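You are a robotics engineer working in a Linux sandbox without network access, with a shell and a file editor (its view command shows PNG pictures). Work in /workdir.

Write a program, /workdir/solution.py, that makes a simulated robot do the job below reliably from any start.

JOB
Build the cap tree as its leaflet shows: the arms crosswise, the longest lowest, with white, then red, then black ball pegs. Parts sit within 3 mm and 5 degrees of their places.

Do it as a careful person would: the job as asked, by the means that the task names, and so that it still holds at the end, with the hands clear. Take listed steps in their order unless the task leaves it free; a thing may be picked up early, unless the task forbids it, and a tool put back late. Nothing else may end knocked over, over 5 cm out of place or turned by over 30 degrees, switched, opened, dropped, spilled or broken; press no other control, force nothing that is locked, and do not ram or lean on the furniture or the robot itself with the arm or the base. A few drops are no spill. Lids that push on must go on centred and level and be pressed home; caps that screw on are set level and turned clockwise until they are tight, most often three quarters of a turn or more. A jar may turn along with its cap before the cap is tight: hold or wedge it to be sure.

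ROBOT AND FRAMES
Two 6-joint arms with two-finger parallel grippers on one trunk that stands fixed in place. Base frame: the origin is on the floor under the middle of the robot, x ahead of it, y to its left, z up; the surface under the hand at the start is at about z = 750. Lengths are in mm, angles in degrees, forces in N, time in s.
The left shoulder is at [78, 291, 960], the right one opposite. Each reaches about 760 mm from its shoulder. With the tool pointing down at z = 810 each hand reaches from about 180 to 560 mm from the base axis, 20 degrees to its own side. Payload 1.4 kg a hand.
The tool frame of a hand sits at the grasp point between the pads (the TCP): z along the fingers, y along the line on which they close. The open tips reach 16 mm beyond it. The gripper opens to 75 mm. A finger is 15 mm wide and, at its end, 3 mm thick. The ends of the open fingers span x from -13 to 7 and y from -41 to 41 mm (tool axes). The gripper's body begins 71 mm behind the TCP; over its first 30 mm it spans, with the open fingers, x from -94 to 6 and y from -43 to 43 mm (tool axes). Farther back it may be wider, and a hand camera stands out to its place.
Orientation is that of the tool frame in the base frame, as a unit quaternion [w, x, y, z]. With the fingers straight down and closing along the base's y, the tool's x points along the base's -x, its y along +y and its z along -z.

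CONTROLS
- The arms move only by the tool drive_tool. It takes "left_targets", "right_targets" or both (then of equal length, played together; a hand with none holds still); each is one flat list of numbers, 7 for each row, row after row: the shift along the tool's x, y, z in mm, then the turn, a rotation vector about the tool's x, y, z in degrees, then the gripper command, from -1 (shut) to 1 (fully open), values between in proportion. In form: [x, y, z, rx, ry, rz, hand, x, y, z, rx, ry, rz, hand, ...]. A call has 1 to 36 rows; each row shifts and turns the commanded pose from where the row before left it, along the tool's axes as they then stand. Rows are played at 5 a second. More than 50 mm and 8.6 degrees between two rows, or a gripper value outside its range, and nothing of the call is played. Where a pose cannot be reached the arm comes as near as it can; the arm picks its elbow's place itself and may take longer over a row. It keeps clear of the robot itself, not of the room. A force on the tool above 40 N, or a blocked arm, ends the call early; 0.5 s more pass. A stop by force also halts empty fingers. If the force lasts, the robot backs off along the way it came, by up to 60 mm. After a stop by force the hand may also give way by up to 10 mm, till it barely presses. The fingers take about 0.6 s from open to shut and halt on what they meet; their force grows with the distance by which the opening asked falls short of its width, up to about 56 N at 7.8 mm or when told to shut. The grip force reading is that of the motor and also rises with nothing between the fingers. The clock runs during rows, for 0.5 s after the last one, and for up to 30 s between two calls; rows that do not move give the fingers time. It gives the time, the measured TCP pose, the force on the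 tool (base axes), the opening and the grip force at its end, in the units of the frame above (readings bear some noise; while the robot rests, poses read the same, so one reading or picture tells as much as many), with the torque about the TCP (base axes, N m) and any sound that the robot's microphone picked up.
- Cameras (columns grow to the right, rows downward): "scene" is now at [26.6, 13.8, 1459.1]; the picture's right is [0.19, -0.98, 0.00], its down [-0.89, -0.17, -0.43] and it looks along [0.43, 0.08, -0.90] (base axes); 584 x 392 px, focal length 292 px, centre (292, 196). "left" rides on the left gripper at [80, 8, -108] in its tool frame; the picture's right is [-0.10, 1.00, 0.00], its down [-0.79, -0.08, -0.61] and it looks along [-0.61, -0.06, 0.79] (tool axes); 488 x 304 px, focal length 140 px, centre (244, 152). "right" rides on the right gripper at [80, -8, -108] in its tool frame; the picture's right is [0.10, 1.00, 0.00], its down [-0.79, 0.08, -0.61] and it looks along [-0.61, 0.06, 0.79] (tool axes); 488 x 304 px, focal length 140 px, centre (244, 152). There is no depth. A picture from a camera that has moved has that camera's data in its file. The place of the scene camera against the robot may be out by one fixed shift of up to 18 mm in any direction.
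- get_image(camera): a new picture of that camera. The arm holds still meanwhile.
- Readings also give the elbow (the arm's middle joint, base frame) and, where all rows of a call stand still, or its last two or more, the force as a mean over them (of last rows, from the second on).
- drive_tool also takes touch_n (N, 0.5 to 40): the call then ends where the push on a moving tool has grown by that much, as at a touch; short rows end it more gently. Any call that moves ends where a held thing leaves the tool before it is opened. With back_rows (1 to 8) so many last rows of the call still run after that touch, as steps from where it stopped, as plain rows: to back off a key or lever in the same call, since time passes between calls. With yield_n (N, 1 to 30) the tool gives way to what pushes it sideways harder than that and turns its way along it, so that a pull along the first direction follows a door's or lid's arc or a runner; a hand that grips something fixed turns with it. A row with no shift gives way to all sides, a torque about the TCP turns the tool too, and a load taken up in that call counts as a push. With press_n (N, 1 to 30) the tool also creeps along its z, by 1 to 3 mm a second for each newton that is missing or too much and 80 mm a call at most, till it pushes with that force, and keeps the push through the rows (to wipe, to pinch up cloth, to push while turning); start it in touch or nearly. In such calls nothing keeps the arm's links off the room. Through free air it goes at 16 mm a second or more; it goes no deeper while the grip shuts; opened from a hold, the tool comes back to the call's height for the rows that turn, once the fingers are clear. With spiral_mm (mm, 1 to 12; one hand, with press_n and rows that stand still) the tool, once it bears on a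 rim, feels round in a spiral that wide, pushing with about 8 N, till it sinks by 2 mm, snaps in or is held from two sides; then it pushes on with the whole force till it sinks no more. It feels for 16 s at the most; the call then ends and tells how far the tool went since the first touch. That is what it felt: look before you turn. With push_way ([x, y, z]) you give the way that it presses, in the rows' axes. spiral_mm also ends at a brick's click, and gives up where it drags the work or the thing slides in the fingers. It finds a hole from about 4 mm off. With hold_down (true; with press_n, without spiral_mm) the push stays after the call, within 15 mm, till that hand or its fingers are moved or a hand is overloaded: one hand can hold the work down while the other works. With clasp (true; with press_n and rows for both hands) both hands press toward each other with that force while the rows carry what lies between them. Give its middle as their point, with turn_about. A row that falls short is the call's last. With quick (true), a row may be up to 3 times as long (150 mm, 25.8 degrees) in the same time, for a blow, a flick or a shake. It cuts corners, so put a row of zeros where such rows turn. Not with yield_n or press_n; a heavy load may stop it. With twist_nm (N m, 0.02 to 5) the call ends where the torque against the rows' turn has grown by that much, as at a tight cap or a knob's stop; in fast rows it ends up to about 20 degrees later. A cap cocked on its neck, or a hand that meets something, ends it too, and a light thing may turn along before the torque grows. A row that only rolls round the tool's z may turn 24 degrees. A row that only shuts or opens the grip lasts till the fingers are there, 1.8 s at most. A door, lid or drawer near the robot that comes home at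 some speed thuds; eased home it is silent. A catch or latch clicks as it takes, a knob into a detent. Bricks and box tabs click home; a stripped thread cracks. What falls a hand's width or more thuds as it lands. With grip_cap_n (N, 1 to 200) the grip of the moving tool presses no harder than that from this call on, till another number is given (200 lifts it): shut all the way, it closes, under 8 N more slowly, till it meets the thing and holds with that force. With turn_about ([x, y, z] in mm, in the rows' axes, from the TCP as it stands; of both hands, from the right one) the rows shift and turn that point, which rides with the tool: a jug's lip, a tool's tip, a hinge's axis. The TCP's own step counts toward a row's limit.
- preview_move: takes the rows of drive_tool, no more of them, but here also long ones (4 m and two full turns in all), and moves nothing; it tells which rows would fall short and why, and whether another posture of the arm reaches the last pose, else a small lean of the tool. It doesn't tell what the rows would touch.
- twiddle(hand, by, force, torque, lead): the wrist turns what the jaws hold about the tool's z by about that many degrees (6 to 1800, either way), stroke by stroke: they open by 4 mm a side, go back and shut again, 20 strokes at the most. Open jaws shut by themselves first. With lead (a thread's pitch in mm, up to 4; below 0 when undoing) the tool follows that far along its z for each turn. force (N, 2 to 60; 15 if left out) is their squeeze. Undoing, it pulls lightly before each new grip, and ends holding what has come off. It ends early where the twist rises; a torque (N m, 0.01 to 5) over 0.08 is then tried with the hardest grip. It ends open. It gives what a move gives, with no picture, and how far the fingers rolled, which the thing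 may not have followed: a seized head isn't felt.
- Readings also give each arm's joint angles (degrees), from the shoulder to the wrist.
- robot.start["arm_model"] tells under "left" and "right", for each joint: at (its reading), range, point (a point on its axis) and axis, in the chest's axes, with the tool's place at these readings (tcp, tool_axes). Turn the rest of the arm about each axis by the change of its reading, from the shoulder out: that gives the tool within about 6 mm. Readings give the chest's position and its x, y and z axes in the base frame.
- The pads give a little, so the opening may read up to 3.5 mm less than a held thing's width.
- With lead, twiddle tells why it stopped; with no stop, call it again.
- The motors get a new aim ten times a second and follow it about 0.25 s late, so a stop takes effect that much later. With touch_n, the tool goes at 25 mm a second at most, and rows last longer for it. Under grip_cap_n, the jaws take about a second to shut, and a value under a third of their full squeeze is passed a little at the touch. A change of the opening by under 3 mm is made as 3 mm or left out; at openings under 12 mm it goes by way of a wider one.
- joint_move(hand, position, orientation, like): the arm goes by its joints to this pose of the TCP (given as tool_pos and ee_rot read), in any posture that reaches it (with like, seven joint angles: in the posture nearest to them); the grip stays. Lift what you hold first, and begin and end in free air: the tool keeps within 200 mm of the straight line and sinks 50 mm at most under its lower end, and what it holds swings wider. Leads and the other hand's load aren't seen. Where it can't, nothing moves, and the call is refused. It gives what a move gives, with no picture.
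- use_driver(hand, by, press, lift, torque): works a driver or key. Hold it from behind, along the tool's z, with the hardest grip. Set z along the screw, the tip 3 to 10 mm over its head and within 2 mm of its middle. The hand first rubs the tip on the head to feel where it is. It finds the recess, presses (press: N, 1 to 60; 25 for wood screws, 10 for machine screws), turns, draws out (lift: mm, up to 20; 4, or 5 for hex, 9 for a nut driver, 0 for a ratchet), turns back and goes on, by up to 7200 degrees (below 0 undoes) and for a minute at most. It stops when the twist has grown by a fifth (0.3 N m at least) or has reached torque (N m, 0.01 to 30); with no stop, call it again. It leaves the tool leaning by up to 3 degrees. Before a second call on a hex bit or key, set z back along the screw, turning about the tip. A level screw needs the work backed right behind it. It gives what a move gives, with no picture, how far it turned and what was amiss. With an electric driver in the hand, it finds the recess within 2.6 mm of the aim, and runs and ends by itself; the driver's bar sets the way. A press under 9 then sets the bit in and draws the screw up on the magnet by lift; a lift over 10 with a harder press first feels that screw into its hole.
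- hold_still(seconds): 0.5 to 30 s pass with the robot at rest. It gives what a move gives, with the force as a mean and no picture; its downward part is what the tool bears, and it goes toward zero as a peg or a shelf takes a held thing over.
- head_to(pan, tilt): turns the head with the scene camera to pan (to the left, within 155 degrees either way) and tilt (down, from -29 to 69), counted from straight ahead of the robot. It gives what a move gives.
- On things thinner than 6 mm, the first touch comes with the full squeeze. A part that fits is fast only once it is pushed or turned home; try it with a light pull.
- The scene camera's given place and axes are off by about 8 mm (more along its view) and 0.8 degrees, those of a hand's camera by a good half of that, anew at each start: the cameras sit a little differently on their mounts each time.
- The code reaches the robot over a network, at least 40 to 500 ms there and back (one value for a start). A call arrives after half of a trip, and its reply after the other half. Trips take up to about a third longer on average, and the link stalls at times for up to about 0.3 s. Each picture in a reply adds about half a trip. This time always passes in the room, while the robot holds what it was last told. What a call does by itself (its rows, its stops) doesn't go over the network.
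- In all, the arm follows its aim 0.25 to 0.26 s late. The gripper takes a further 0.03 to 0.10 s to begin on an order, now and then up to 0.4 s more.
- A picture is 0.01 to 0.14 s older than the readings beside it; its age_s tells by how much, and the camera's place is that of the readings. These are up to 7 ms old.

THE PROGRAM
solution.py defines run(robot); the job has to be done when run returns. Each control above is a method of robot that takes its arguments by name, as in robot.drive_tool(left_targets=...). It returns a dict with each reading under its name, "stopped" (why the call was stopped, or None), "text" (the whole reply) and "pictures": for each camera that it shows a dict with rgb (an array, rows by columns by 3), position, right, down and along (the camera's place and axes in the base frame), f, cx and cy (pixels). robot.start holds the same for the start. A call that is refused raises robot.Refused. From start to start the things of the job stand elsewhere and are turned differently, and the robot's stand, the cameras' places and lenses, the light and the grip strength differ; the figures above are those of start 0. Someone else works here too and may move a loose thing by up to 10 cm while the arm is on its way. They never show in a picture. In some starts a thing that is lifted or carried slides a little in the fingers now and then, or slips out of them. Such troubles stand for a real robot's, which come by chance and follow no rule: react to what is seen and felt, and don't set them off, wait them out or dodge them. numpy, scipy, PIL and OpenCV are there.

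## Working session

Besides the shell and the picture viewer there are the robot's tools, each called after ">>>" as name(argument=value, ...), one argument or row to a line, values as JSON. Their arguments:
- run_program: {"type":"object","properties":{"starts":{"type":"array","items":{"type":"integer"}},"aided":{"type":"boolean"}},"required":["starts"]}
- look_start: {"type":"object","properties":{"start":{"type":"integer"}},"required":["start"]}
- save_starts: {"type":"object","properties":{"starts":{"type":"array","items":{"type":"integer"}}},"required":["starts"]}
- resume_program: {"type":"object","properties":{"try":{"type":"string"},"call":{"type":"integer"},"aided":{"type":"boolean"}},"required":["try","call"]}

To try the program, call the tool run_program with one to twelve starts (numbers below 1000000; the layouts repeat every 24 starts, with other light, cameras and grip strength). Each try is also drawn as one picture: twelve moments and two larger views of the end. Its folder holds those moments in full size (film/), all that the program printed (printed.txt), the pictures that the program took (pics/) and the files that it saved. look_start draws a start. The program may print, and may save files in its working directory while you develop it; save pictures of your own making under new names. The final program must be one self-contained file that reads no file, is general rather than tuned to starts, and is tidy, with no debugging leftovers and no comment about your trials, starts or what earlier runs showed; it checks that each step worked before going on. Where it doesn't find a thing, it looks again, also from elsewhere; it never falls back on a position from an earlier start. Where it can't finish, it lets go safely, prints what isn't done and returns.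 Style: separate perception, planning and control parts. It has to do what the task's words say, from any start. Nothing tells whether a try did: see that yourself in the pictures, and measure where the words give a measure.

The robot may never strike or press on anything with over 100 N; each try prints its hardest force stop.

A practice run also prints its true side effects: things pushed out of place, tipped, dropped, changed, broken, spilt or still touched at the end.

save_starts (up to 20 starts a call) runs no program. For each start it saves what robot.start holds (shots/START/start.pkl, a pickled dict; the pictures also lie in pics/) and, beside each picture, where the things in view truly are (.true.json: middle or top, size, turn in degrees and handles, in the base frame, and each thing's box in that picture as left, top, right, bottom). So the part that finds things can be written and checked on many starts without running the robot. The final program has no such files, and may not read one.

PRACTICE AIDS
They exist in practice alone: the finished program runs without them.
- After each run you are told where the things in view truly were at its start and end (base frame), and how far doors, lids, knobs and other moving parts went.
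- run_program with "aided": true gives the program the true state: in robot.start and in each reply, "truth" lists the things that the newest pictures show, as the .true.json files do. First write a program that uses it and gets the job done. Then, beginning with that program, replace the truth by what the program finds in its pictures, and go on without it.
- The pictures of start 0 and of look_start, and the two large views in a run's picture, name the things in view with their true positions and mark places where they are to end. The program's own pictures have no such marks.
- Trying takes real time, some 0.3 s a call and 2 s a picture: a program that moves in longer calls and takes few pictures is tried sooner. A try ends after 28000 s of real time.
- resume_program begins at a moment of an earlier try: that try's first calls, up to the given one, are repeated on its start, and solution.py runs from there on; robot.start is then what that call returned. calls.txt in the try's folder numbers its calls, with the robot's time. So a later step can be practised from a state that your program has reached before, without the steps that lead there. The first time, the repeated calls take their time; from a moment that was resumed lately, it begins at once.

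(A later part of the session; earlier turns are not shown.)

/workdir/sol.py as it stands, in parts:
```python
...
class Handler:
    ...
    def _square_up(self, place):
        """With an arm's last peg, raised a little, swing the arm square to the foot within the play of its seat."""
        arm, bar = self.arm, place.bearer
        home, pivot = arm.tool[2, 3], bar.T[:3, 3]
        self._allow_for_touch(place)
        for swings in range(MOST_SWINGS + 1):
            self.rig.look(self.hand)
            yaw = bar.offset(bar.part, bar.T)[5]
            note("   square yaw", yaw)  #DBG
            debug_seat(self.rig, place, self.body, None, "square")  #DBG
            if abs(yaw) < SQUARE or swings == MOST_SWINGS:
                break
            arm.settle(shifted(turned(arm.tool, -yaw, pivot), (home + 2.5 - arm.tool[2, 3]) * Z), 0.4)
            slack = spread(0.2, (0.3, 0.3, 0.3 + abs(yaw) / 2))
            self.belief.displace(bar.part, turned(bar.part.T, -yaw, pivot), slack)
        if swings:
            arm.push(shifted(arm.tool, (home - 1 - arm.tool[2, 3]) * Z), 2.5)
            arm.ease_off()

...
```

```bash
cd /workdir && sed -n 40,135p runs/026_start49/log.txt | cut -c1-250
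```

```text
play left 31 {} lag [-0.6 -0.3 -0.4 -0.   0.  -0.3] F [ 0.8 -0.4 -0.6] gap 74.90 False
look 10 left t99 reg 0.78 bb:84/82 wp:56/92 rp:78/93
   cands white peg(332,4,792 t0) 0.77 0.68 16;
   take in 0.72 white peg [332.8   4.  792.2] tilt 0 err [-1.7  0.9  0.7  0.   0.2]
   cands block(627,-312,769 t85) 0.57 0.44 0; top(602,-272,786 t1) 0.37 0.29 -37;
   cands top(828,64,784 t0) 0.28 0.40 -12; top(574,-239,776 t74) 0.29 0.27 -36;
MOVE foot [475.7 144.9 819.6] left cost 0.0 direct griptilt 10 op 51 z [ -1. -17. -99.] [  5. -16. -99.]
play left 3 {} lag [-0.  -0.1  0.8 -0.1  0.  -0.2] F [ 0.8 -0.4  0. ] gap 52.10 False
play left 14 {} lag [-0.6 -0.3 -1.4 -0.3  0.2  0. ] F [ 3.9 -1.3 -0.1] gap 52.10 False
look 11 left t228 reg 0.67 bb:74/63 ff:64/99 bb:79/97 bb:75/95 tt:81/79 wp:43/50 rp:71/91 bp:73/76 wp:70/85
   recapture foot here 50.5 0.65 best 51.2 0.66 c1.00 [ 0.2  0.5  1.   0.2 -0.2 -0.2] False
   confirm q0.65 c1.00 foot [475.1 145.4 819.7] tilt 0 err [-0.8  0.8  0.7  0.2  0.2]
play left 4 {} lag [-0.5 -0.3 -2.2 -0.1  0.3  0.1] F [ 0.2 -0.8  1.1] gap 52.10 False
play left 1 {} lag [-1.  -0.2 -1.7 -0.1  0.  -0.2] F [ 1.1 -0.3  0.6] gap 52.10 False
look 12 left t233 reg 0.71 bb:74/58 ff:69/98 bb:79/97 bb:83/98 bp:89/59
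   recapture foot here 65.4 0.69 best 66.0 0.70 c0.99 [ 0.1  0.2  0.3  0.1 -0.2 -0.7] False
   confirm q0.69 c0.99 foot [474.9 145.9 819.8] tilt 0 err [-0.7  0.8  0.8  0.   0.3]
play left 3 {} lag [-0.4  0.4 -0.5  0.1  0.1 -0.2] F [0.4 0.4 0.8] gap 52.10 False
play left 1 {} lag [ 0.2  0.5  0.   0.2  0.3 -0.4] F [ 0.4 -0.9  0.3] gap 52.10 False
play left 1 {} lag [-0.6  0.5 -0.2  0.   0.1 -0.1] F [-1.1  1.6 -0.2] gap 52.10 False
play left 3 {} lag [ 0.3  0.  -0.2  0.1 -0.  -0.3] F [ 1.6 -1.4  1.3] gap 33.90 False
   askew foot [0.4 0.  0. ]
play left 3 {} lag [-0.1  0.2  4.4  0.1 -0.  -0.3] F [ -2.7   1.9 -10.3] gap 33.90 False
play left 16 {} lag [-3.8 -2.4  3.3 -0.5  0.2  0.8] F [ 4.5  1.4 -6.4] gap 33.90 False
play left 1 {} lag [-4.1 -3.1  2.1 -1.   0.4  0.8] F [ 4.   0.8 -4. ] gap 33.90 False
play left 1 {} lag [-0.3 -0.9  1.1 -0.1 -0.1  0.1] F [-2.2  2.   0.9] gap 33.90 False
play left 3 {} lag [-0.6 -0.1  0.1 -0.1  0.1  0.1] F [-0.7  0.  -0.8] gap 51.80 False
play left 6 {} lag [-0.7  0.1  0.6 -0.1 -0.  -0.1] F [-1.2 -0.6 -2.3] gap 51.80 False
look 13 left t272 reg 0.67 bb:73/85 ff:70/99 sa:72/95 bb:76/97 wp:45/66 bp:86/66 wp:52/92
   recapture foot here 62.1 0.77 best 62.8 0.77 c1.00 [-0.1 -0.7 -0.7 -0.4  0.2 -0.4] False
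   dragged foot [437.1 148.4 818.9] tilt 0 err [-0.  -0.7 -0.1  1.4  0.6]
PLAN la 0.2 bb 3.1 wp 0.0 wp 0.0 ma 0.3 bb 5.0E rp 1.6 rp 0.0 sa 2.1 tt 1.6 bp 3.0 bp 1.3
MOVE block [686.4 118.4 800.3] left cost 3.5 stop [397.3 557.3 750.2] t0 griptilt 59 op 51 z [ 72. -47. -50.] [ 84.  22. -50.]
play left 3 {} lag [-1.   0.1  0.1 -0.1 -0.  -0.1] F [-0.5  0.3 -1.2] gap 51.80 False
play left 16 {} lag [-0.2 -0.3 -1.7 -0.4 -0.1  0. ] F [-0.8 -0.6  2.1] gap 51.80 False
look 14 left t295 reg 0.84 bb:82/60 bb:89/93 bb:87/89 rp:90/84 bp:75/78
   recapture block here 45.0 0.90 best 45.5 0.90 c0.93 [-0.8  0.5  0.2 -0.   0.  -0.6] False
   confirm q0.90 c0.93 block [686.  118.5 800.4] tilt 0 err [ 1.2  0.5  0.4 -1.4  0.2]
play left 4 {} lag [-0.1 -0.6 -1.  -0.2  0.1  0.2] F [-4.3  0.5  1.7] gap 51.80 False
look 15 left t297 reg 0.82 bb:75/58 bb:89/83 bb:82/88 bp:72/79
   recapture block here 42.4 0.90 best 43.0 0.88 c0.84 [ 0.1  0.3  0.  -0.3 -0.6  1.7] False
   confirm q0.89 c0.84 block [686.2 118.2 800.4] tilt 0 err [ 1.1  0.4  0.4 -1.4  0.2]
play left 3 {} lag [-1.  -0.9 -1.8  0.1 -0.  -0. ] F [-3.7  1.5  0.2] gap 51.80 False
play left 1 {} lag [-0.  -0.5 -1.5 -0.1 -0.3 -0.3] F [-2.3  0.7  0.6] gap 51.80 False
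play left 1 {} lag [-0.8 -0.3 -0.5 -0.2 -0.  -0.2] F [-2.2  0.   0.9] gap 51.80 False
play left 3 {} lag [-0.9 -0.3 -0.7 -0.1  0.1 -0.4] F [-1.9  0.2  1.1] gap 33.20 False
   askew block [-0.1  0.   0.2]
play left 3 {} lag [ 1.1 -0.2  4.2 -0.4 -0.5 -0.2] F [-1.4  0.3 -1. ] gap 33.20 False
look 16 left t309 reg 0.81 bb:84/51 bb:82/84 bp:74/85
   recapture block here 26.7 0.89 best 26.6 0.88 c0.77 [-0.3  0.7 -0.5  0.5  0.5  0.1] False
   held block [684.7 118.6 819.5] tilt 0 err [ 1.6  0.8  0.5 -0.4 -0.1]
   local block [89.9 -0.  -0.1]
play left 29 {} lag [ 1.   2.2  2.   0.4 -0.8 -0.2] F [ 1.  -0.8 -1.7] gap 33.20 False
look 17 left t324 reg 0.76 bb:86/99 la:79/73 ma:74/50 sa:71/84
   recapture block here 23.4 0.83 best 25.1 0.88 c0.74 [-0.  -0.5  0.3  0.2 -3.7  0.2] False
   in hand q0.83 c0.74 [-0.  -0.3  0.  -0.1 -0.8  0.4] False
   watch block off [-0.5 -3.8 45.9 -0.5  0.7  0.1] bt 0.0 true None relerr None
play left 4 {} lag [ 0.6  1.2 -0.1  0.2 -0.3 -0.1] F [ 0.5  0.2 -0.8] gap 33.20 False
play left 1 {} lag [ 1.2  1.  -0.   0.3 -0.3 -0.1] F [-0.7 -1.8  1. ] gap 33.20 False
look 18 left t330 reg 0.74 bb:86/62 la:70/82 ma:77/61 sa:82/97
   recapture block here 24.7 0.87 best 25.9 0.88 c0.53 [ 0.3 -0.3  0.2 -0.1 -1.2  0.2] False
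   in hand q0.87 c0.53 [ 0.3 -0.3  0.1 -0.2 -0.7  0.2] False
   watch block off [ 0.4  1.7  9.7 -0.2 -0.   0.1] bt 0.0 true None relerr None
play left 3 {} lag [ 1.1  1.8 -0.3  0.4 -0.3 -0.1] F [0.3 0.8 0.4] gap 33.20 False
   lower 2.72 3.88
play left 2 {} lag [-0.4  0.9 -1.7  0.1  0.1  0.2] F [ 0.5  0.  -0.9] gap 33.20 False
   lower -0.50 0.92
play left 1 {} lag [-0.2  1.  -1.2  0.2 -0.   0. ] F [ 0.2 -0.4 -0.7] gap 33.20 False
   down block off [ 1.5  0.9  1.1  0.2 -0.3 -0.1] bt 0.0 true None relerr None
play left 3 {} lag [-0.4  0.7 -1.4  0.1  0.   0. ] F [0.2 1.  0. ] gap 51.40 False
play left 6 {} lag [-0.7 -0.3 -0.8 -0.1  0.1 -0.1] F [ 0.6  0.9 -1.3] gap 51.40 False
look 19 left t341 reg 0.73 bb:77/38 la:81/82 ma:76/23 sa:64/79 bb:88/66
   recapture block here 38.6 0.88 best 38.6 0.88 c0.66 [ 0.1  0.  -0.  -0.   0.1 -0. ] False
   after block off [-0.1  1.3  0.8 -0.5  1.6 -1.1] bt 0.0 true None relerr None
PLAN la 0.2 bb 3.1 wp 0.0 wp 0.0 ma 0.3 bb 0.0 rp 1.7 rp 0.0 sa 2.3 tt 1.6 bp 2.9 bp 1.3
MOVE long arm [516.7 382.2 765.2] left cost 0.2 direct griptilt 20 op 51 z [ 34.   0. -94.] [ 33.  13. -94.]
play left 3 {} lag [-0.4 -0.2 -0.7 -0.1  0.1 -0.2] F [ 0.1  0.2 -1. ] gap 51.40 False
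play left 15 {} lag [ 0.2  0.1 -1.1 -0.3  0.3 -0.1] F [0.6 0.3 0.2] gap 51.40 False
look 20 left t370 reg 0.71 bb:85/99 la:78/94 ff:69/95 ma:91/94 sa:76/89 bb:75/94
   recapture long arm here 33.3 0.78 best 43.0 0.80 c0.95 [-1.2  0.3  0.9  3.9  0.  -0. ] False
   confirm q0.78 c0.95 long arm [515.9 381.5 765.2] tilt 0 err [ 0.6  0.1  0.2 -0.1  0.1]
play left 4 {} lag [-0.2  0.5 -2.2 -0.3 -0.1 -0. ] F [-1.7 -0.6  1. ] gap 51.40 False
look 21 left t373 reg 0.72 bb:85/97 la:81/95 ff:69/88 ma:93/94 sa:76/87 bb:78/92
   recapture long arm here 37.0 0.82 best 44.0 0.78 c0.97 [16.   0.4  1.3  4.2 -0.5  0.1] False
   confirm q0.82 c0.95 long arm [515.3 381.1 765.1] tilt 0 err [0.7 0.  0.1 0.  0.1]
play left 3 {} lag [ 0.3 -0.5 -1.7 -0.4 -0.2  0.1] F [-0.6 -0.4  1.5] gap 51.40 False
play left 1 {} lag [ 0.7  0.1 -1.2 -0.5 -0.3  0.3] F [-2.4  0.4 -0.1] gap 51.40 False
play left 1 {} lag [-0.1  0.  -0.6 -0.1 -0.1  0.2] F [-1.  -0.2  0.4] gap 51.40 False
play left 3 {} lag [-0.2  0.2 -0.8 -0.2 -0.1  0. ] F [1.  0.4 0.5] gap 33.60 False
   askew long arm [ 0.1  0.  -0.4]
play left 3 {} lag [ 0.9  1.4  1.6 -0.1 -0.4  0. ] F [ 0.4  0.3 -2.8] gap 33.60 False
look 22 left t383 reg 0.71 bb:85/46 ff:65/86 ma:94/94 sa:76/85 bb:77/96
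   recapture long arm here 33.7 0.89 best 34.7 0.90 c0.83 [ 1.  -0.3 -0.2  0.1 -0.   0. ] False
   held long arm [514.1 379.9 786.7] tilt 0 err [ 2.   0.1 -0.3  0.3  0.2]
   local long arm [  0.  -89.8  -0.2]
play left 19 {} lag [-1.1  0.2  0.6 -0.3 -0.7  0.2] F [-1.5  0.7 -1.9] gap 33.20 False
```

```bash
cd /workdir && sed -n 135,400p runs/026_start49/log.txt | grep -v "^play" | grep "look\|watch\|MISS\|ready\|recapture foot\|FEEL\|after" | cut -c1-200 | head -70; cat dbg.py | sed -n 1,200p | grep -n "def debug_seat" -A28
```

```text
look 23 left t392 reg 0.76 bb:80/96 ff:78/94 ma:86/66 sa:89/70 bb:78/49 bb:79/84 tt:79/73 wp:57/84 rp:78/87 bp:75/75 bp:76/77
   watch long arm off [ 2.2 -0.3 72.4  0.6 -0.8 -0.3] bt 0.8 true 0 relerr [ 2.9  1.1 -0.6 -1.3 -1.1]
   recapture foot here 15.4 0.76 best 15.2 0.76 c0.92 [-0.2  1.  -0.9  0.1 -0.   0. ] False
look 24 left t398 reg 0.76 bb:81/97 ff:75/96 ma:87/63 sa:88/71 bb:81/55 bb:79/85 tt:77/78 wp:59/65 rp:74/85 bp:75/77 bp:70/76
   watch long arm off [ 1.1 -1.7 42.  -0.1 -0.   0.1] bt 0.8 true 0 relerr [ 2.8  0.8 -0.  -0.9 -1.1]
look 25 left t401 reg 0.78 bb:83/96 ff:72/95 ma:86/62 sa:89/70 bb:83/49 bb:79/84 tt:78/76 wp:69/32 rp:80/88 bp:73/78 bp:68/78
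   watch long arm off [ 0.   0.  36.3 -0.   0.2  0.2] bt 0.8 true 0 relerr [ 2.8  0.6 -0.7 -0.8 -1.1]
   ready long arm off [ 0.6  0.2 35.  -0.1 -0.1  0.2] bt 0.8 true 0 relerr [ 3.3  0.7 -0.  -0.8 -1. ]
look 26 left t411 reg 0.79 bb:82/94 ff:75/96 ma:89/62 sa:89/69 bb:83/54 bb:77/88 tt:77/79 rp:83/85 bp:74/82 bp:70/74
   watch long arm off [ 0.6  0.5 31.3  0.2 -0.1  0.2] bt 0.8 true 0 relerr [ 3.3  0.  -0.7 -0.8 -0.8]
MISS long arm 0 0 0
look 27 left t420 reg 0.79 bb:82/97 ff:75/95 ma:89/62 sa:89/69 bb:80/54 bb:76/88 tt:79/76 wp:73/22 rp:78/85 bp:73/77 bp:69/78
   watch long arm off [ 1.1 -0.3 36.3 -0.1 -0.3 -0. ] bt 0.8 true 0 relerr [ 2.8  0.2 -0.7 -1.  -0.9]
   ready long arm off [-0.7  0.5 34.5 -0.   0.1 -0.1] bt 0.8 true 0 relerr [ 3.1  0.1 -0.5 -1.1 -1.1]
look 28 left t431 reg 0.80 bb:81/95 ff:75/95 ma:88/62 sa:88/69 bb:84/55 bb:77/87 tt:83/75 wp:74/32 rp:80/85 bp:78/82 bp:70/73
   watch long arm off [ 0.3 -0.1 31.5  0.1  0.  -0. ] bt 0.8 true 0 relerr [ 3.  -0.5 -0.5 -1.  -0.9]
MISS long arm 0 0 0
look 29 left t436 reg 0.80 bb:81/95 ff:74/93 ma:89/64 sa:89/69 bb:81/52 bb:79/87 tt:78/75 wp:64/32 rp:84/85 bp:77/79 bp:70/76
   watch long arm off [-1.8  0.7 34.4  0.3  0.4  0. ] bt 0.8 true 0 relerr [ 2.9 -0.7 -0.6 -1.  -0.9]
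   ready long arm off [-1.9 -1.2 35.3  0.  -0.1  0. ] bt 0.8 true 0 relerr [ 2.7 -0.5 -0.7 -1.  -0.9]
look 30 left t445 reg 0.80 bb:81/96 ff:73/96 ma:87/63 sa:87/69 bb:81/56 bb:75/88 tt:81/75 wp:71/39 rp:78/86 bp:80/82 bp:72/76
   watch long arm off [-2.  -0.7 31.5  0.1 -0.  -0.2] bt 0.8 true 0 relerr [ 3.7  0.  -0.5 -1.2 -0.9]
MISS long arm -1.80 0 0
look 31 left t451 reg 0.81 bb:82/97 ff:74/95 ma:89/63 sa:89/69 bb:81/53 bb:78/87 tt:80/74 wp:65/31 rp:82/85 bp:77/79 bp:74/79
   watch long arm off [ 1.6 -0.1 35.6  0.2 -0.  -0.1] bt 0.8 true 0 relerr [ 3.2 -0.4 -0.4 -1.1 -0.9]
   ready long arm off [ 2.1  0.6 34.5  0.3 -0.2 -0.3] bt 0.8 true 0 relerr [ 2.7 -2.7  0.5 -1.3 -0.6]
look 32 left t461 reg 0.82 bb:83/95 ff:77/95 ma:88/64 sa:89/71 bb:85/55 bb:80/87 tt:78/76 rp:76/86 bp:77/82 bp:73/74
   watch long arm off [ 3.   2.3 31.9  0.3 -0.2  0.2] bt 0.8 true 0 relerr [ 3.6 -0.1 -0.1 -0.8 -0.6]
MISS long arm 1.80 0 0
look 33 left t467 reg 0.80 bb:82/95 ff:75/94 ma:88/63 sa:89/70 bb:77/49 bb:78/88 tt:79/76 rp:81/85 bp:76/80 bp:74/76
   watch long arm off [-0.7  2.3 33.6  0.1  0.3  1.9] bt 0.8 true 0 relerr [ 3.  -0.9 -0.4 -1.1 -1.2]
   ready long arm off [-0.3  1.2 35.9 -0.3 -0.4  2.2] bt 0.8 true 0 relerr [ 3.3 -1.  -0.1 -0.8 -0.7]
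look 34 left t478 reg 0.81 bb:82/94 ff:78/95 ma:89/63 sa:88/71 bb:80/55 bb:81/88 tt:80/77 rp:80/85 bp:76/83 bp:73/75
   watch long arm off [ 0.4  1.8 31.6  0.  -0.1  1.9] bt 0.8 true 0 relerr [ 3.  -0.5 -0.4 -1.1 -0.9]
MISS long arm 0 1.80 2
look 35 left t486 reg 0.80 bb:79/96 ff:77/95 ma:89/63 sa:88/70 bb:86/58 bb:77/87 tt:79/78 wp:62/68 rp:75/85 bp:77/79 bp:74/75
   watch long arm off [ 1.3 -0.9 34.5  0.1  0.1 -2. ] bt 0.8 true 0 relerr [ 3.8 -1.1 -0.5 -1.  -1. ]
   ready long arm off [ 0.5 -1.6 35.2  0.   0.1 -2. ] bt 0.8 true 0 relerr [ 3.  -0.8  0.2 -1.  -1.1]
look 36 left t493 reg 0.80 bb:81/96 ff:75/96 ma:87/64 sa:87/68 bb:86/58 bb:78/85 tt:79/74 wp:59/74 rp:73/86 bp:77/81 bp:71/77
   watch long arm off [ 1.5 -1.8 31.5  0.1 -0.2 -2.1] bt 0.9 true 0 relerr [ 2.9 -1.  -0.5 -1.1 -0.8]
MISS long arm 0 -1.80 -2
look 37 left t502 reg 0.80 bb:79/96 ff:76/95 ma:87/62 sa:89/68 bb:81/53 bb:79/87 tt:79/78 wp:71/55 rp:76/85 bp:77/79 bp:72/75
   watch long arm off [ 0.3 -1.  36.7 -0.   0.1  0.2] bt 0.9 true 0 relerr [ 3.7 -0.2 -0.3 -0.8 -1.1]
   ready long arm off [ 0.   0.3 35.1  0.1  0.1 -0.1] bt 0.9 true 0 relerr [ 3.5 -0.8  0.1 -1.1 -1.1]
look 38 left t510 reg 0.80 bb:80/95 ff:76/95 ma:89/62 sa:89/67 bb:82/59 bb:78/86 tt:82/79 wp:66/39 rp:78/84 bp:75/81 bp:75/74
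   watch long arm off [-0.7  0.9 31.8  0.2  0.1 -0.2] bt 0.9 true 0 relerr [ 3.8 -0.2 -0.2 -1.2 -1.1]
MISS long arm 0 0 0
look 39 left t519 reg 0.81 bb:80/95 ff:76/93 ma:90/64 sa:89/69 bb:83/57 bb:79/86 tt:80/77 wp:71/24 rp:83/85 bp:77/81 bp:76/75
   watch long arm off [-4.   1.3 33.7  0.2  0.3  0.5] bt 0.9 true 0 relerr [ 3.5 -0.8 -0.3 -0.5 -1.2]
   ready long arm off [-2.6 -1.5 35.6 -0.1 -0.  -0.3] bt 0.9 true 0 relerr [ 3.8  0.5 -0.4 -0.3 -1. ]
look 40 left t530 reg 0.80 bb:80/95 ff:76/97 ma:87/63 sa:89/67 bb:83/58 bb:79/89 tt:83/78 wp:73/71 rp:81/84 bp:75/83 bp:71/77
   watch long arm off [-2.8 -2.3 31.7  0.  -0.  -0.3] bt 0.9 true 0 relerr [ 3.6 -0.3 -0.4 -0.3 -0.9]
MISS long arm -3.40 0 0
look 41 left t540 reg 0.82 bb:82/95 ff:75/95 ma:89/63 sa:90/72 bb:86/59 bb:78/88 tt:79/77 rp:79/85 bp:74/82 bp:70/76
   watch long arm off [ 4.3  2.6 35.2  0.1 -0.   0.1] bt 1.0 true 0 relerr [ 3.7 -0.4  0.2 -0.9 -0.9]
   ready long arm off [ 3.1  1.  34.7 -0.   0.1  0.1] bt 1.0 true 0 relerr [ 3.5 -1.  -0.3 -0.9 -1.1]
look 42 left t547 reg 0.81 bb:81/95 ff:79/95 ma:88/62 sa:89/69 bb:87/55 bb:78/87 tt:79/76 wp:68/30 rp:77/86 bp:74/82 bp:68/77
   watch long arm off [ 2.8  1.7 31.8  0.1 -0.   0. ] bt 1.0 true 0 relerr [ 3.2 -1.3 -0.2 -1.  -1. ]
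MISS long arm 3.40 0 0
look 43 left t555 reg 0.81 bb:83/95 ff:71/95 ma:89/64 sa:89/70 bb:79/50 bb:80/88 tt:77/79 rp:83/86 bp:75/81 bp:74/80
   watch long arm off [-2.2 -1.1 34.3  0.1  0.2  2.1] bt 1.0 true 0 relerr [ 3.1 -1.1  0.2 -0.9 -1.2]
   ready long arm off [-1.3 -2.3 34.5 -0.  -0.   2.1] bt 1.0 true 0 relerr [ 3.  -0.3 -0.5 -0.9 -1. ]
look 44 left t565 reg 0.80 bb:79/95 ff:77/94 ma:86/62 sa:88/68 bb:79/54 bb:82/86 tt:81/76 wp:62/33 rp:75/86 bp:74/82 bp:73/76
   watch long arm off [-0.9 -3.2 31.6  0.  -0.2  1.7] bt 1.1 true 0 relerr [ 3.4 -1.2 -0.4 -0.3 -0.8]
MISS long arm -1.90 -2 2
look 45 left t573 reg 0.80 bb:79/95 ff:78/94 ma:89/64 sa:88/70 bb:87/59 bb:80/90 tt:79/77 wp:65/70 rp:72/85 bp:78/83 bp:77/76
   watch long arm off [ 1.9  3.6 35.   0.1  0.1 -1.9] bt 1.1 true 0 relerr [ 3.3 -1.4 -0.1  0.1 -1.1]
   ready long arm off [ 2.5  2.7 35.  -0.1 -0.  -1.8] bt 1.1 true 0 relerr [ 3.8  0.7  0.   0.2 -0.9]
look 46 left t584 reg 0.80 bb:78/96 ff:77/94 ma:87/64 sa:88/69 bb:85/61 bb:78/89 tt:79/71 wp:64/74 rp:82/85 bp:85/82 bp:74/81
   watch long arm off [ 0.4  2.1 31.8 -0.2 -0.4 -2.1] bt 1.1 true 0 relerr [ 3.7 -0.8 -0.2 -0.1 -0.6]
69:def debug_seat(rig,place,b,reply=None,tag='watch'):
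70-    L=truth_of(reply) if reply else rig.truth;e,f=_err(b,L),_err(place.base,L);r=None
71-    if e is not None and f is not None:
72-        r=e-f;r[:3]-=np.radians(f[3])*np.cross(Z,_mid(b)-_mid(place.base))
73-    note('  ',tag,b.name,'off',place.offset(b,place.seat),'bt %.1f'%angle(place.base.axis,Z),'true',(_true(place.base,L,45) or {}).get('tilt'),'relerr',r)
74-def debug_move(m,goal):
75-    G=m.grip;at=m.body.T@G;to=m.place.T@(np.eye(4) if m.turn is None else m.turn)@G
76-    note('MOVE',m.body.name,m.body.centre,m.hand,'cost %.1f'%m.cost,'SHOVE'*(m.turn is None)+'direct' if m.place is goal else 'SHOVE '*(m.turn is None)+ 'stop %s t%d'%(m.place.T[:3,3],angle(m.place.T[:3,2],Z)),'griptilt %d'%angle(G[:3,2],-Z),'op %d'%m.grips.opening,'z',np.round(at[:3,2]*100),np.round(to[:3,2]*100))
77-def debug_state(job,tag=None):
78-    if not hasattr(job.scout,'clutter'): return
79-    B=job.belief;ix=lambda k:B.bodies.index(k) if isinstance(k,Body) else k
80-    _pk.dump(dict(P=B.P,slots={ix(k):v for k,v in B.slots.items()},error={k:v for k,v in B.error.items() if not isinstance(k,Body)},joints=B.joints,opening=B.opening,mount=B.mount,
81-        bodies=[(b.name,b.T,b.local,ix(b.parent)) for b in B.bodies],field=np.float16(job.scout.clutter.field),boxes=job.scout.clutter.boxes,places=[(p.local,ix(p.part) if p.part in B.bodies else None) for p in job.places]),open('state%s.pkl'%(tag or 's%d'%job.scout.surveys),'wb'))
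82-def trim(C):
83-    solid=C.field<0
84-    for T in C.boxes: solid[CLEAR_BOX.distance(at_level(apply(inv(T),C.cells[:,:,0])[...,:2],100.))<30,13:]=False
85-    C.field=8*np.where(solid,.5-distance_transform_edt(solid),distance_transform_edt(~solid)-.5)
86-def load_state(f):
87-    d=_pk.load(open(f,'rb'));B=Belief.__new__(Belief);B.bodies=[Body(n,T) for n,T,_,_ in d['bodies']];ob=lambda k:B.bodies[k] if isinstance(k,int) else k
88-    for b,(_,_,l,p) in zip(B.bodies,d['bodies']): b.local,b.parent=l,ob(p)
89-    B.P,B.error,B.joints,B.opening,B.mount=d['P'],d['error'],d['joints'],d['opening'],d['mount'];B.slots={ob(k):v for k,v in d['slots'].items()}
90-    C=Clutter();C.field=np.float64(d['field']);C.boxes=d['boxes'];trim(C);S=Space();S.set_clutter(C);places=[]
91-    if d['places']:
92-        places=tree_places(B.of_kind('foot')[0],_yaw(d['places'][0][0]))
93-        for p,(_,k) in zip(places,d['places']): p.part=ob(k)
94-    return B,C,S,places
95-def debug_end(job):
96-    job.rig.look('scene')
97-    for p in job.places:
```

```bash
cd /workdir && for d in runs/026_*; do echo $d; grep -h "TRUE\|FEEL\|square yaw" $d/log.txt | cut -c1-220 | tr '\n' ';' | sed 's/   square yaw/ sq/g'; echo; done; sed -n 95,130p dbg.py
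```

```text
runs/026_start18
   FEEL [-0.4 -0.6 21.7 -0.1 -0.1  1.2] true [98.0, -81.0]; sq 1.39; sq 0.32; sq -0.76; sq -0.51; sq -0.32; sq 0.74; sq 0.00; sq -0.46; sq -0.14;TRUE yaw -2.0/0.2 -1.7/0.7 -2.2/-0.3 tilt 0 unmatched 0 foot -1.6;TRUE strict 0.0 0.0 5.1 5.3 1.0 1.0 2.9 3.9 1.0 1.0 3.8 2.7;
runs/026_start23
   FEEL [ 2.6 -0.5  0.   0.2  0.1  7.1] true [-14.0, -12.0]; sq -0.19; sq 0.21; sq -0.05;TRUE yaw tilt 0 unmatched 8 ;
runs/026_start29
   FEEL [ 1.3 -0.  -0.1  0.   0.4  4.8] true [93.0, 5.0]; sq -0.80; sq -0.12; sq 1.51; sq 0.51; sq -0.06; sq -0.25;TRUE yaw 0.2/0.7 -0.7/-0.4 -1.3/-0.8 tilt 0 unmatched 0 foot -0.6;TRUE strict 0.0 0.0 0.7 0.7 0.0 1.0 1.1 2.0 1.4 1.4 2.4 1.7;
runs/026_start48
   FEEL [ 1.8  0.  -0.5  0.2 -0.1  6.1] true [94.0, 6.0]; sq 0.50; sq 0.09; sq 1.08; sq 0.16; sq -1.33; sq -0.18;TRUE yaw 0.4/-0.6 0.8/0.0 0.1/-0.5 tilt 0 unmatched 0 foot 0.4;TRUE strict 0.0 0.0 1.1 1.2 1.0 0.0 2.1 1.4 1.0 0.1 0.5 0.9;
runs/026_start49
   FEEL [ 3.5 -0.3  0.7 -0.2  0.2  0. ] true [-69.0, 23.0]; sq 0.59; sq 0.01; sq 0.00; sq 0.80; sq 0.47; sq 0.22;TRUE yaw 0.6/0.4 0.1/-0.2 0.4/0.2 tilt 0 unmatched 0 foot 0.2;TRUE strict 0.0 1.0 0.8 2.5 1.0 1.0 0.7 0.8 1.0 1.0 1.1 0.6;
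runs/026_start50
   FEEL [ 0.3 -1.9 -0.7  0.2  0.3  2.6] true [-68.0, -67.0]; sq 1.09; sq -0.03; sq -2.08; sq -0.36; sq 0.05; sq 1.12; sq 0.47; sq 0.33;TRUE yaw -1.4/-1.1 0.2/0.3 0.4/0.7 tilt 0 unmatched 0 foot 0.5;TRUE strict 1.0 1.4 3.3 4.0 1.4 1.4 0.9 1.5 1.0 1.4 1.1 0.7;
runs/026_start52
   FEEL [ 0.1 -2.5 -0.9 -0.3 -0.1  3.3] true [101.0, -78.0]; sq 1.54; sq -0.36; sq -0.31; sq 2.39; sq 0.59; sq 0.31; sq 0.90; sq 0.84; sq 0.47; sq 0.58; sq 0.47;TRUE yaw -1.6/-1.3 -1.9/-1.5 0.7/1.1 tilt 0 unmatched 0 foot -0.3;TRUE strict 0.0 0.0 3.6 4.5 0.0 0.0 3.8 3.8 0.0 0.1 1.2 1.2;
runs/026_start62
   FEEL [ 2.5  0.2  0.   0.1 -0.   5.2] true [94.0, 7.0]; sq -0.15; sq 1.53; sq 0.27; sq -1.55; sq 0.01;TRUE yaw 0.2/-0.1 -0.5/-0.6 -0.3/-0.4 tilt 0 unmatched 0 foot 0.0;TRUE strict 1.0 0.0 1.1 0.8 0.0 0.0 1.1 1.3 1.0 0.1 1.0 0.5;
def debug_end(job):
    job.rig.look('scene')
    for p in job.places:
        if p.part: note('END',p.name,p.offset(p.part,p.T),p.offset(p.part,p.seat))
    if job.rig.truth:
        L=list({(t['name'],tuple(t['centre'])):t for c in('scene','left','right') for t in truth_of(job.rig.robot.get_image(camera=c)) if 'size' in t}.values())
        ts=[(p,_true(p.part,L)) for p in job.places if p.part];f=_true(job.belief.of_kind('foot')[0],L);out=[]
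        for k in range(0,len(ts)-3,4):
            a,b=ts[k+2][1],ts[k+3][1]
            if a and b and f: d=np.array(a['centre'])-b['centre'];out.append('%.1f/%.1f'%((np.degrees(np.arctan2(d[1],d[0]))-f['yaw']+45)%90-45,ts[k][0].offset(ts[k][0].part,ts[k][0].T)[5]))
        note('TRUE yaw',*out,'tilt',max([t['tilt'] for _,t in ts if t]+[0]),'unmatched',sum(not t for _,t in ts),'foot %.1f'%_err(job.belief.of_kind('foot')[0],L)[3] if f else '')
        if f:
            F=job.belief.of_kind('foot')[0].T;y=_yaw(F)-_err(job.belief.of_kind('foot')[0],L)[3];c=np.array(f['centre'])-61*Z
            note('TRUE strict',*['%.1f'%norm(apply(pose(rot(y*Z),c)@p.local,[0,0,p.part.shape.height/2])-t['centre']) if t else '-' for p,t in ts])
    print('pics',_N[0],'t',int(_time.time()-_T0))
```

```bash
cd /workdir && ls runs/026_start52 | grep -v "^o[0-9]" | head -20; ls runs/026_start52/film | head -20; tail -5 runs/026_start52/printed.txt; ls start0 start0/pics
```

```text
calls.txt
film
film.png
log.txt
pics
printed.txt
solution.py
states1.pkl
states2.pkl
states3.pkl
statet12.pkl
statet150.pkl
statet152.pkl
statet172.pkl
statet185.pkl
00_0s.png
01_46s.png
02_90s.png
03_145s.png
04_210s.png
05_295s.png
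06_404s.png
07_559s.png
08_773s.png
09_900s.png
10_1042s.png
11_1043s.png
Misplaced: the fingers missed the black peg.
Trouble: the black peg sticks at the mouth of its seat.
Shifted: the black peg has slid in the fingers.
The cap tree is built.
pics 205 t 1661
start0:
pics

start0/pics:
000_left.json
000_left.png
000_right.json
000_right.png
000_scene.json
000_scene.png
```

View /workdir/runs/026_start52/film.png

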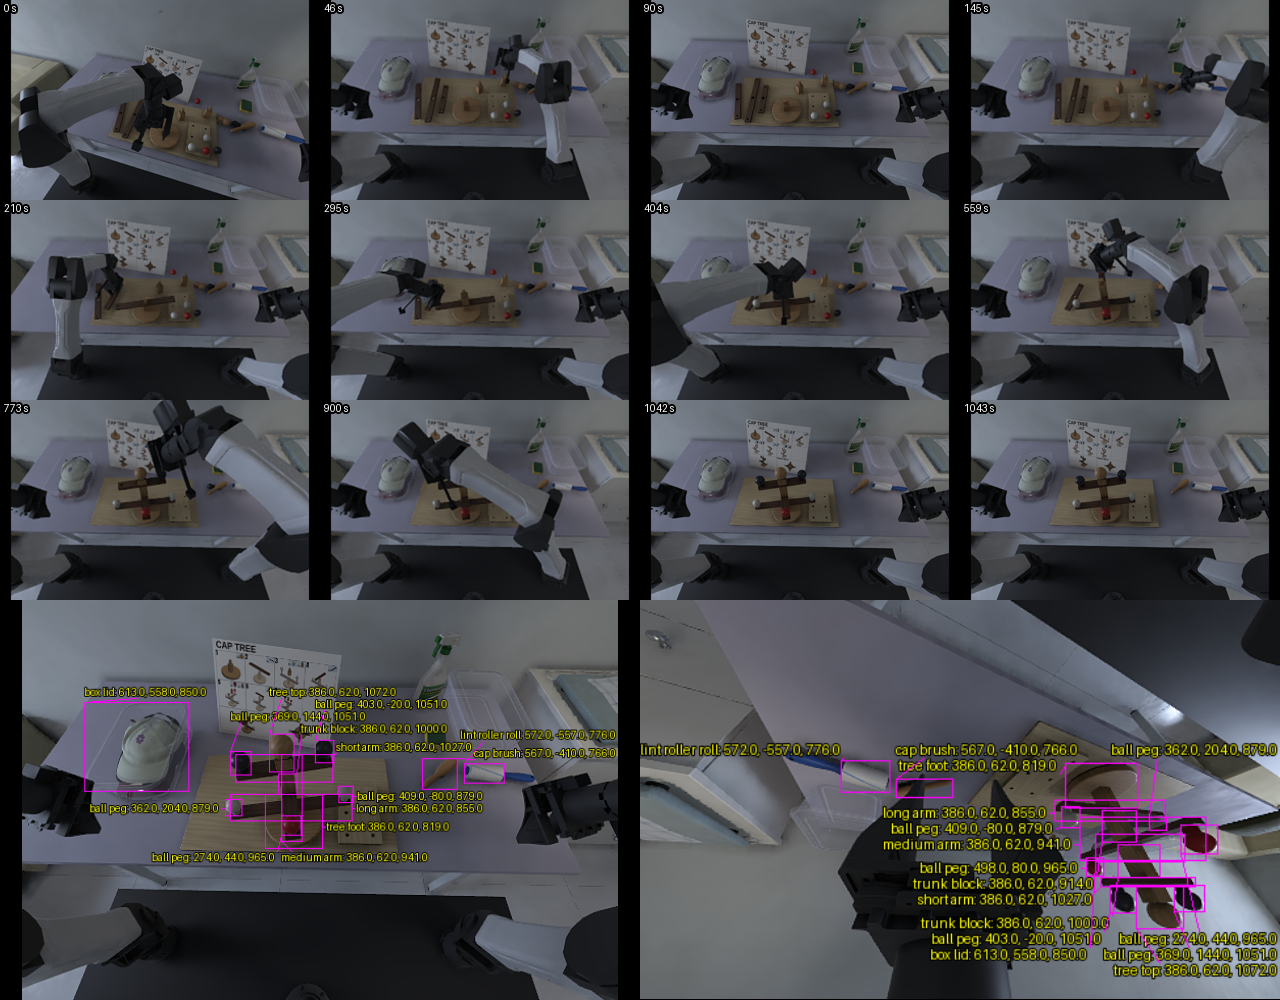

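```bash
cd /workdir && grep -n "square yaw" runs/026_start50/log.txt | head -3; n=$(grep -n "square yaw" runs/026_start50/log.txt | head -1 | cut -d: -f1); sed -n "$((n-8)),$((n+22))p" runs/026_start50/log.txt | cut -c1-190; echo ======; n=$(grep -n "square yaw" runs/026_start52/log.txt | head -1 | cut -d: -f1); sed -n "$((n-4)),$((n+22))p" runs/026_start52/log.txt | cut -c1-190; sed -n 1,68p dbg.py | grep -n "def debug_view" -A16
```

```text
461:   square yaw 1.09
467:   square yaw -0.03
723:   square yaw -2.08
look 68 right t776 reg 0.62 bb:87/53 la:80/61 ff:72/59 ma:66/41 bb:72/83 rp:78/90 wp:82/61
   recapture white peg here 12.0 0.76 best 12.0 0.76 c0.66 [-0.6 -1.   0.4 -0.7  0.2  0.6] False
   in hand q0.76 c0.66 [-0.7 -1.1  0.5 -0.2  0.2  0.5] False
   watch white peg off [-0.  -0.8  2.   1.7  0.3  0. ] bt 1.8 true 2 relerr [ 0.9 -1.5 -0.1 -1.1 -0.7]
play right 3 {} lag [-0.1  0.1 -0.3  0.1  0.   0.1] F [-3.4 -2.1 -0.6] gap 35.90 False
   lower -0.50 -1.41
play right 1 {} lag [-0.2  0.5 -0.3 -0.   0.1  0.1] F [-0.7 -0.5  0.2] gap 35.90 False
look 69 right t785 reg 0.73 bb:87/53 la:80/55 ff:72/57 ma:72/43 bb:74/88 rp:80/91 wp:82/67
   square yaw 1.09
   square white peg off [-0.2 -1.2  1.4 -0.5 -0.1  0. ] bt 0.9 true 1 relerr [ 0.7 -1.  -1.  -1.2  0.5]
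play right 1 {} lag [-0.2 -0.2  1.9  0.1 -0.1 -0. ] F [2.3 0.5 0.4] gap 35.90 False
play right 1 {} lag [-0.7 -0.2  1.7  0.3 -0.  -0.2] F [ 0.5 -0.4 -0.7] gap 35.90 False
play right 1 {} lag [-1.1  0.5  1.8  0.3  0.2  0. ] F [2.1 1.7 0.7] gap 35.90 False
look 70 right t794 reg 0.78 bb:87/52 la:80/58 ff:70/56 ma:81/39 bb:77/86 rp:80/90 wp:84/67
   square yaw -0.03
   square white peg off [-0.2 -1.2  4.  -0.6 -0.3  0. ] bt 0.7 true 1 relerr [-0.8 -1.  -1.  -1.   0.7]
play right 2 {} lag [-0.2  0.3  1.   0.3  0.1  0.1] F [ 1.9  1.7 -0.2] gap 35.90 False
play right 1 {} lag [-0.2  0.3  1.   0.3  0.1  0.1] F [1.6 0.3 1.4] gap 35.90 False
   down white peg off [-0.4 -1.5  1.2 -0.7 -0.2  0. ] bt 0.7 true 1 relerr [-1.2 -2.3 -0.8 -2.   0.7]
play right 3 {} lag [-0.1  0.3  1.4  0.1 -0.  -0. ] F [1.6 0.9 0.3] gap 55.90 False
play right 6 {} lag [ 0.7 -0.4  1.4 -0.   0.1  0.2] F [1.3 0.5 0.2] gap 55.90 False
look 71 right t806 reg 0.68 bb:88/57 la:75/67 ff:68/64 ma:86/44 sa:76/69 bb:68/90 rp:83/92 wp:80/93 wp:77/58
   recapture white peg here 16.3 0.83 best 15.5 0.82 c0.94 [-0.3 -0.6  0.5  0.5 -1.   0. ] False
   after white peg off [-0.5 -2.2  1.2 -1.5 -1.3  0. ] bt 0.4 true 0 relerr [-1.8 -2.9  0.8 -1.7  1.1]
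PLAN ma 1.6 bb 1.7 rp 1.7 rp 0.5 sa 1.7 tt 1.3 bp 1.7 bp 1.6
MOVE medium arm [462.1 349.4 764.3] left cost 1.6 direct griptilt 29 op 51 z [ 50.  -1. -86.] [ 46.  18. -87.]
play left 3 {} lag [-0.1 -1.5  1.2  0.2  0.2 -0.2] F [ 1.1 -0.8 -0.5] gap 52.00 False
play right 18 {} lag [-1.6  2.   0.8 -0.1 -0.1  0.2] F [ 0.7 -0.4  0.1] gap 55.90 False
play left 11 {} lag [ 1.2 -1.5  0.7  0.2  0.1  0.2] F [-0.7  0.6  1.7] gap 52.00 False
look 72 left t818 reg 0.75 bb:88/98 la:74/86 ff:71/50 ma:87/95 sa:86/45 wp:67/30
   recapture medium arm here 37.8 0.88 best 39.8 0.82 c0.96 [-17.7   0.2   0.9   2.9   0.9  -0.3] False
======
play right 2 {} lag [-0.1 -3.9 -1.1 -0.7 -0.3 -0.1] F [ 2.4 -0.5  0.3] gap 36.20 False
   lower -0.50 1.11
play right 1 {} lag [-0.2 -4.2 -1.2 -0.7 -0.3 -0.1] F [-0.3 -1.1 -0.5] gap 36.20 False
look 64 right t562 reg 0.80 bb:86/63 la:72/43 ff:65/44 ma:88/18 sa:85/41 bb:94/55 rp:88/89
   square yaw 1.54
   square white peg off [ 0.3  0.1  2.6 -0.3  0.6 -0. ] bt 1.1 true 0 relerr [ 1.1  0.4 -0.2  0.5 -1.5]
play right 1 {} lag [-1.1 -4.2 -0.1 -0.6 -0.3 -0.6] F [ 2.1  1.4 -0.2] gap 36.20 False
play right 1 {} lag [-1.7 -4.5 -0.5 -0.4  0.1 -0.3] F [ 4.5  1.4 -0.4] gap 36.20 False
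play right 1 {} lag [-2.  -3.4 -0.8 -0.4  0.3 -0.1] F [1.7 1.5 0.4] gap 36.20 False
look 65 right t569 reg 0.75 bb:85/92 la:75/48 ff:62/49 ma:85/26 sa:87/51 bb:97/63 rp:89/92
   square yaw -0.36
   square white peg off [-0.2 -0.5  3.4  0.3  0.4  0. ] bt 1.1 true 1 relerr [ 0.6 -0.2 -0.1  0.4 -1.5]
play right 1 {} lag [-1.4 -2.9 -0.6 -0.4  0.3  0.4] F [-2.1 -0.1 -0.1] gap 36.20 False
play right 1 {} lag [-1.1 -3.4 -1.3 -0.5  0.4  0.3] F [-0.4 -0.6 -0.2] gap 36.20 False
play right 1 {} lag [-1.  -3.8 -1.6 -0.3  0.2  0.3] F [-1.4 -0.1 -0.5] gap 36.20 False
look 66 right t576 reg 0.78 bb:86/65 la:74/47 ff:61/41 ma:84/16 sa:87/41 bb:97/55 rp:87/91
   square yaw -0.31
   square white peg off [-0.4 -0.4  3.   0.4  0.6 -0. ] bt 1.2 true 1 relerr [ 0.6  0.  -1.   0.4 -1.6]
play right 2 {} lag [-1.2 -3.5 -2.3 -0.3  0.   0.2] F [0.2 1.  0.5] gap 36.20 False
play right 1 {} lag [-0.2 -3.8 -0.6 -0.2 -0.1  0.2] F [-0.9 -1.  -1. ] gap 36.20 False
   down white peg off [-0.5 -0.3  0.   0.3  0.7 -0. ] bt 1.2 true 0 relerr [-0.9 -0.2  0.1 -0.6 -2.5]
play right 3 {} lag [-0.5 -3.  -0.5 -0.2 -0.1  0.3] F [1.4 0.1 0.2] gap 55.10 False
play right 6 {} lag [-0.6 -2.1  0.7 -0.  -0.2  0.4] F [-0.1 -0.2 -0.6] gap 55.10 False
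look 67 right t585 reg 0.74 bb:86/86 la:83/53 ff:63/44 ma:83/22 sa:87/35 bb:83/51 wp:78/95 rp:94/92
   recapture white peg here 12.8 0.77 best 12.9 0.78 c0.96 [-0.  -0.2 -0.1  0.6  0.7  0. ] False
   after white peg off [-1.3 -2.   1.1 -0.7  1.1  0. ] bt 0.2 true 0 relerr [-1.2 -1.9  1.2 -0.3  1.1]
PLAN ma 1.5 bb 0.3 rp 0.0 rp 5.9 sa 1.3 tt 1.8 bp 0.5 bp 6.4
58:def debug_view(rig,view):
59-    _N[0]+=1
60-    cv2.imwrite('o%03d_%s.jpg'%(_N[0],view.camera),draw(view,[b.solid for b in rig.belief.bodies],2),[1,85])
61-    note('look',_N[0],view.camera,'t%d'%(_time.time()-_T0),'reg %.2f'%view.registration.quality,' '.join('%s:%d/%d%s'%(_ab(b),100*f.quality,100*f.colour,'!'*int(f.strayed)+'?'*(not f.found)) for b,f in view.fits.items() if f.size>5))
62-    for t in rig.truth:
63-        if 'size' in t: _TRUE[t['name'],tuple(np.round(np.array(t['centre'])/10))]=t
64-def debug_body(rig,tag,b):
65-    e=_err(b,rig.truth or [])
66-    if e is None and tag[:4]=='take': e=_err(b,list(_TRUE.values()))
67-    e0=_err(rig.tracker.board,list(_TRUE.values()))
68-    note('  ',tag,b.name,b.centre,'tilt %d'%angle(b.axis,Z),'err',e if e is None or e0 is None else e-np.r_[e0[:2],0,0,0])
```

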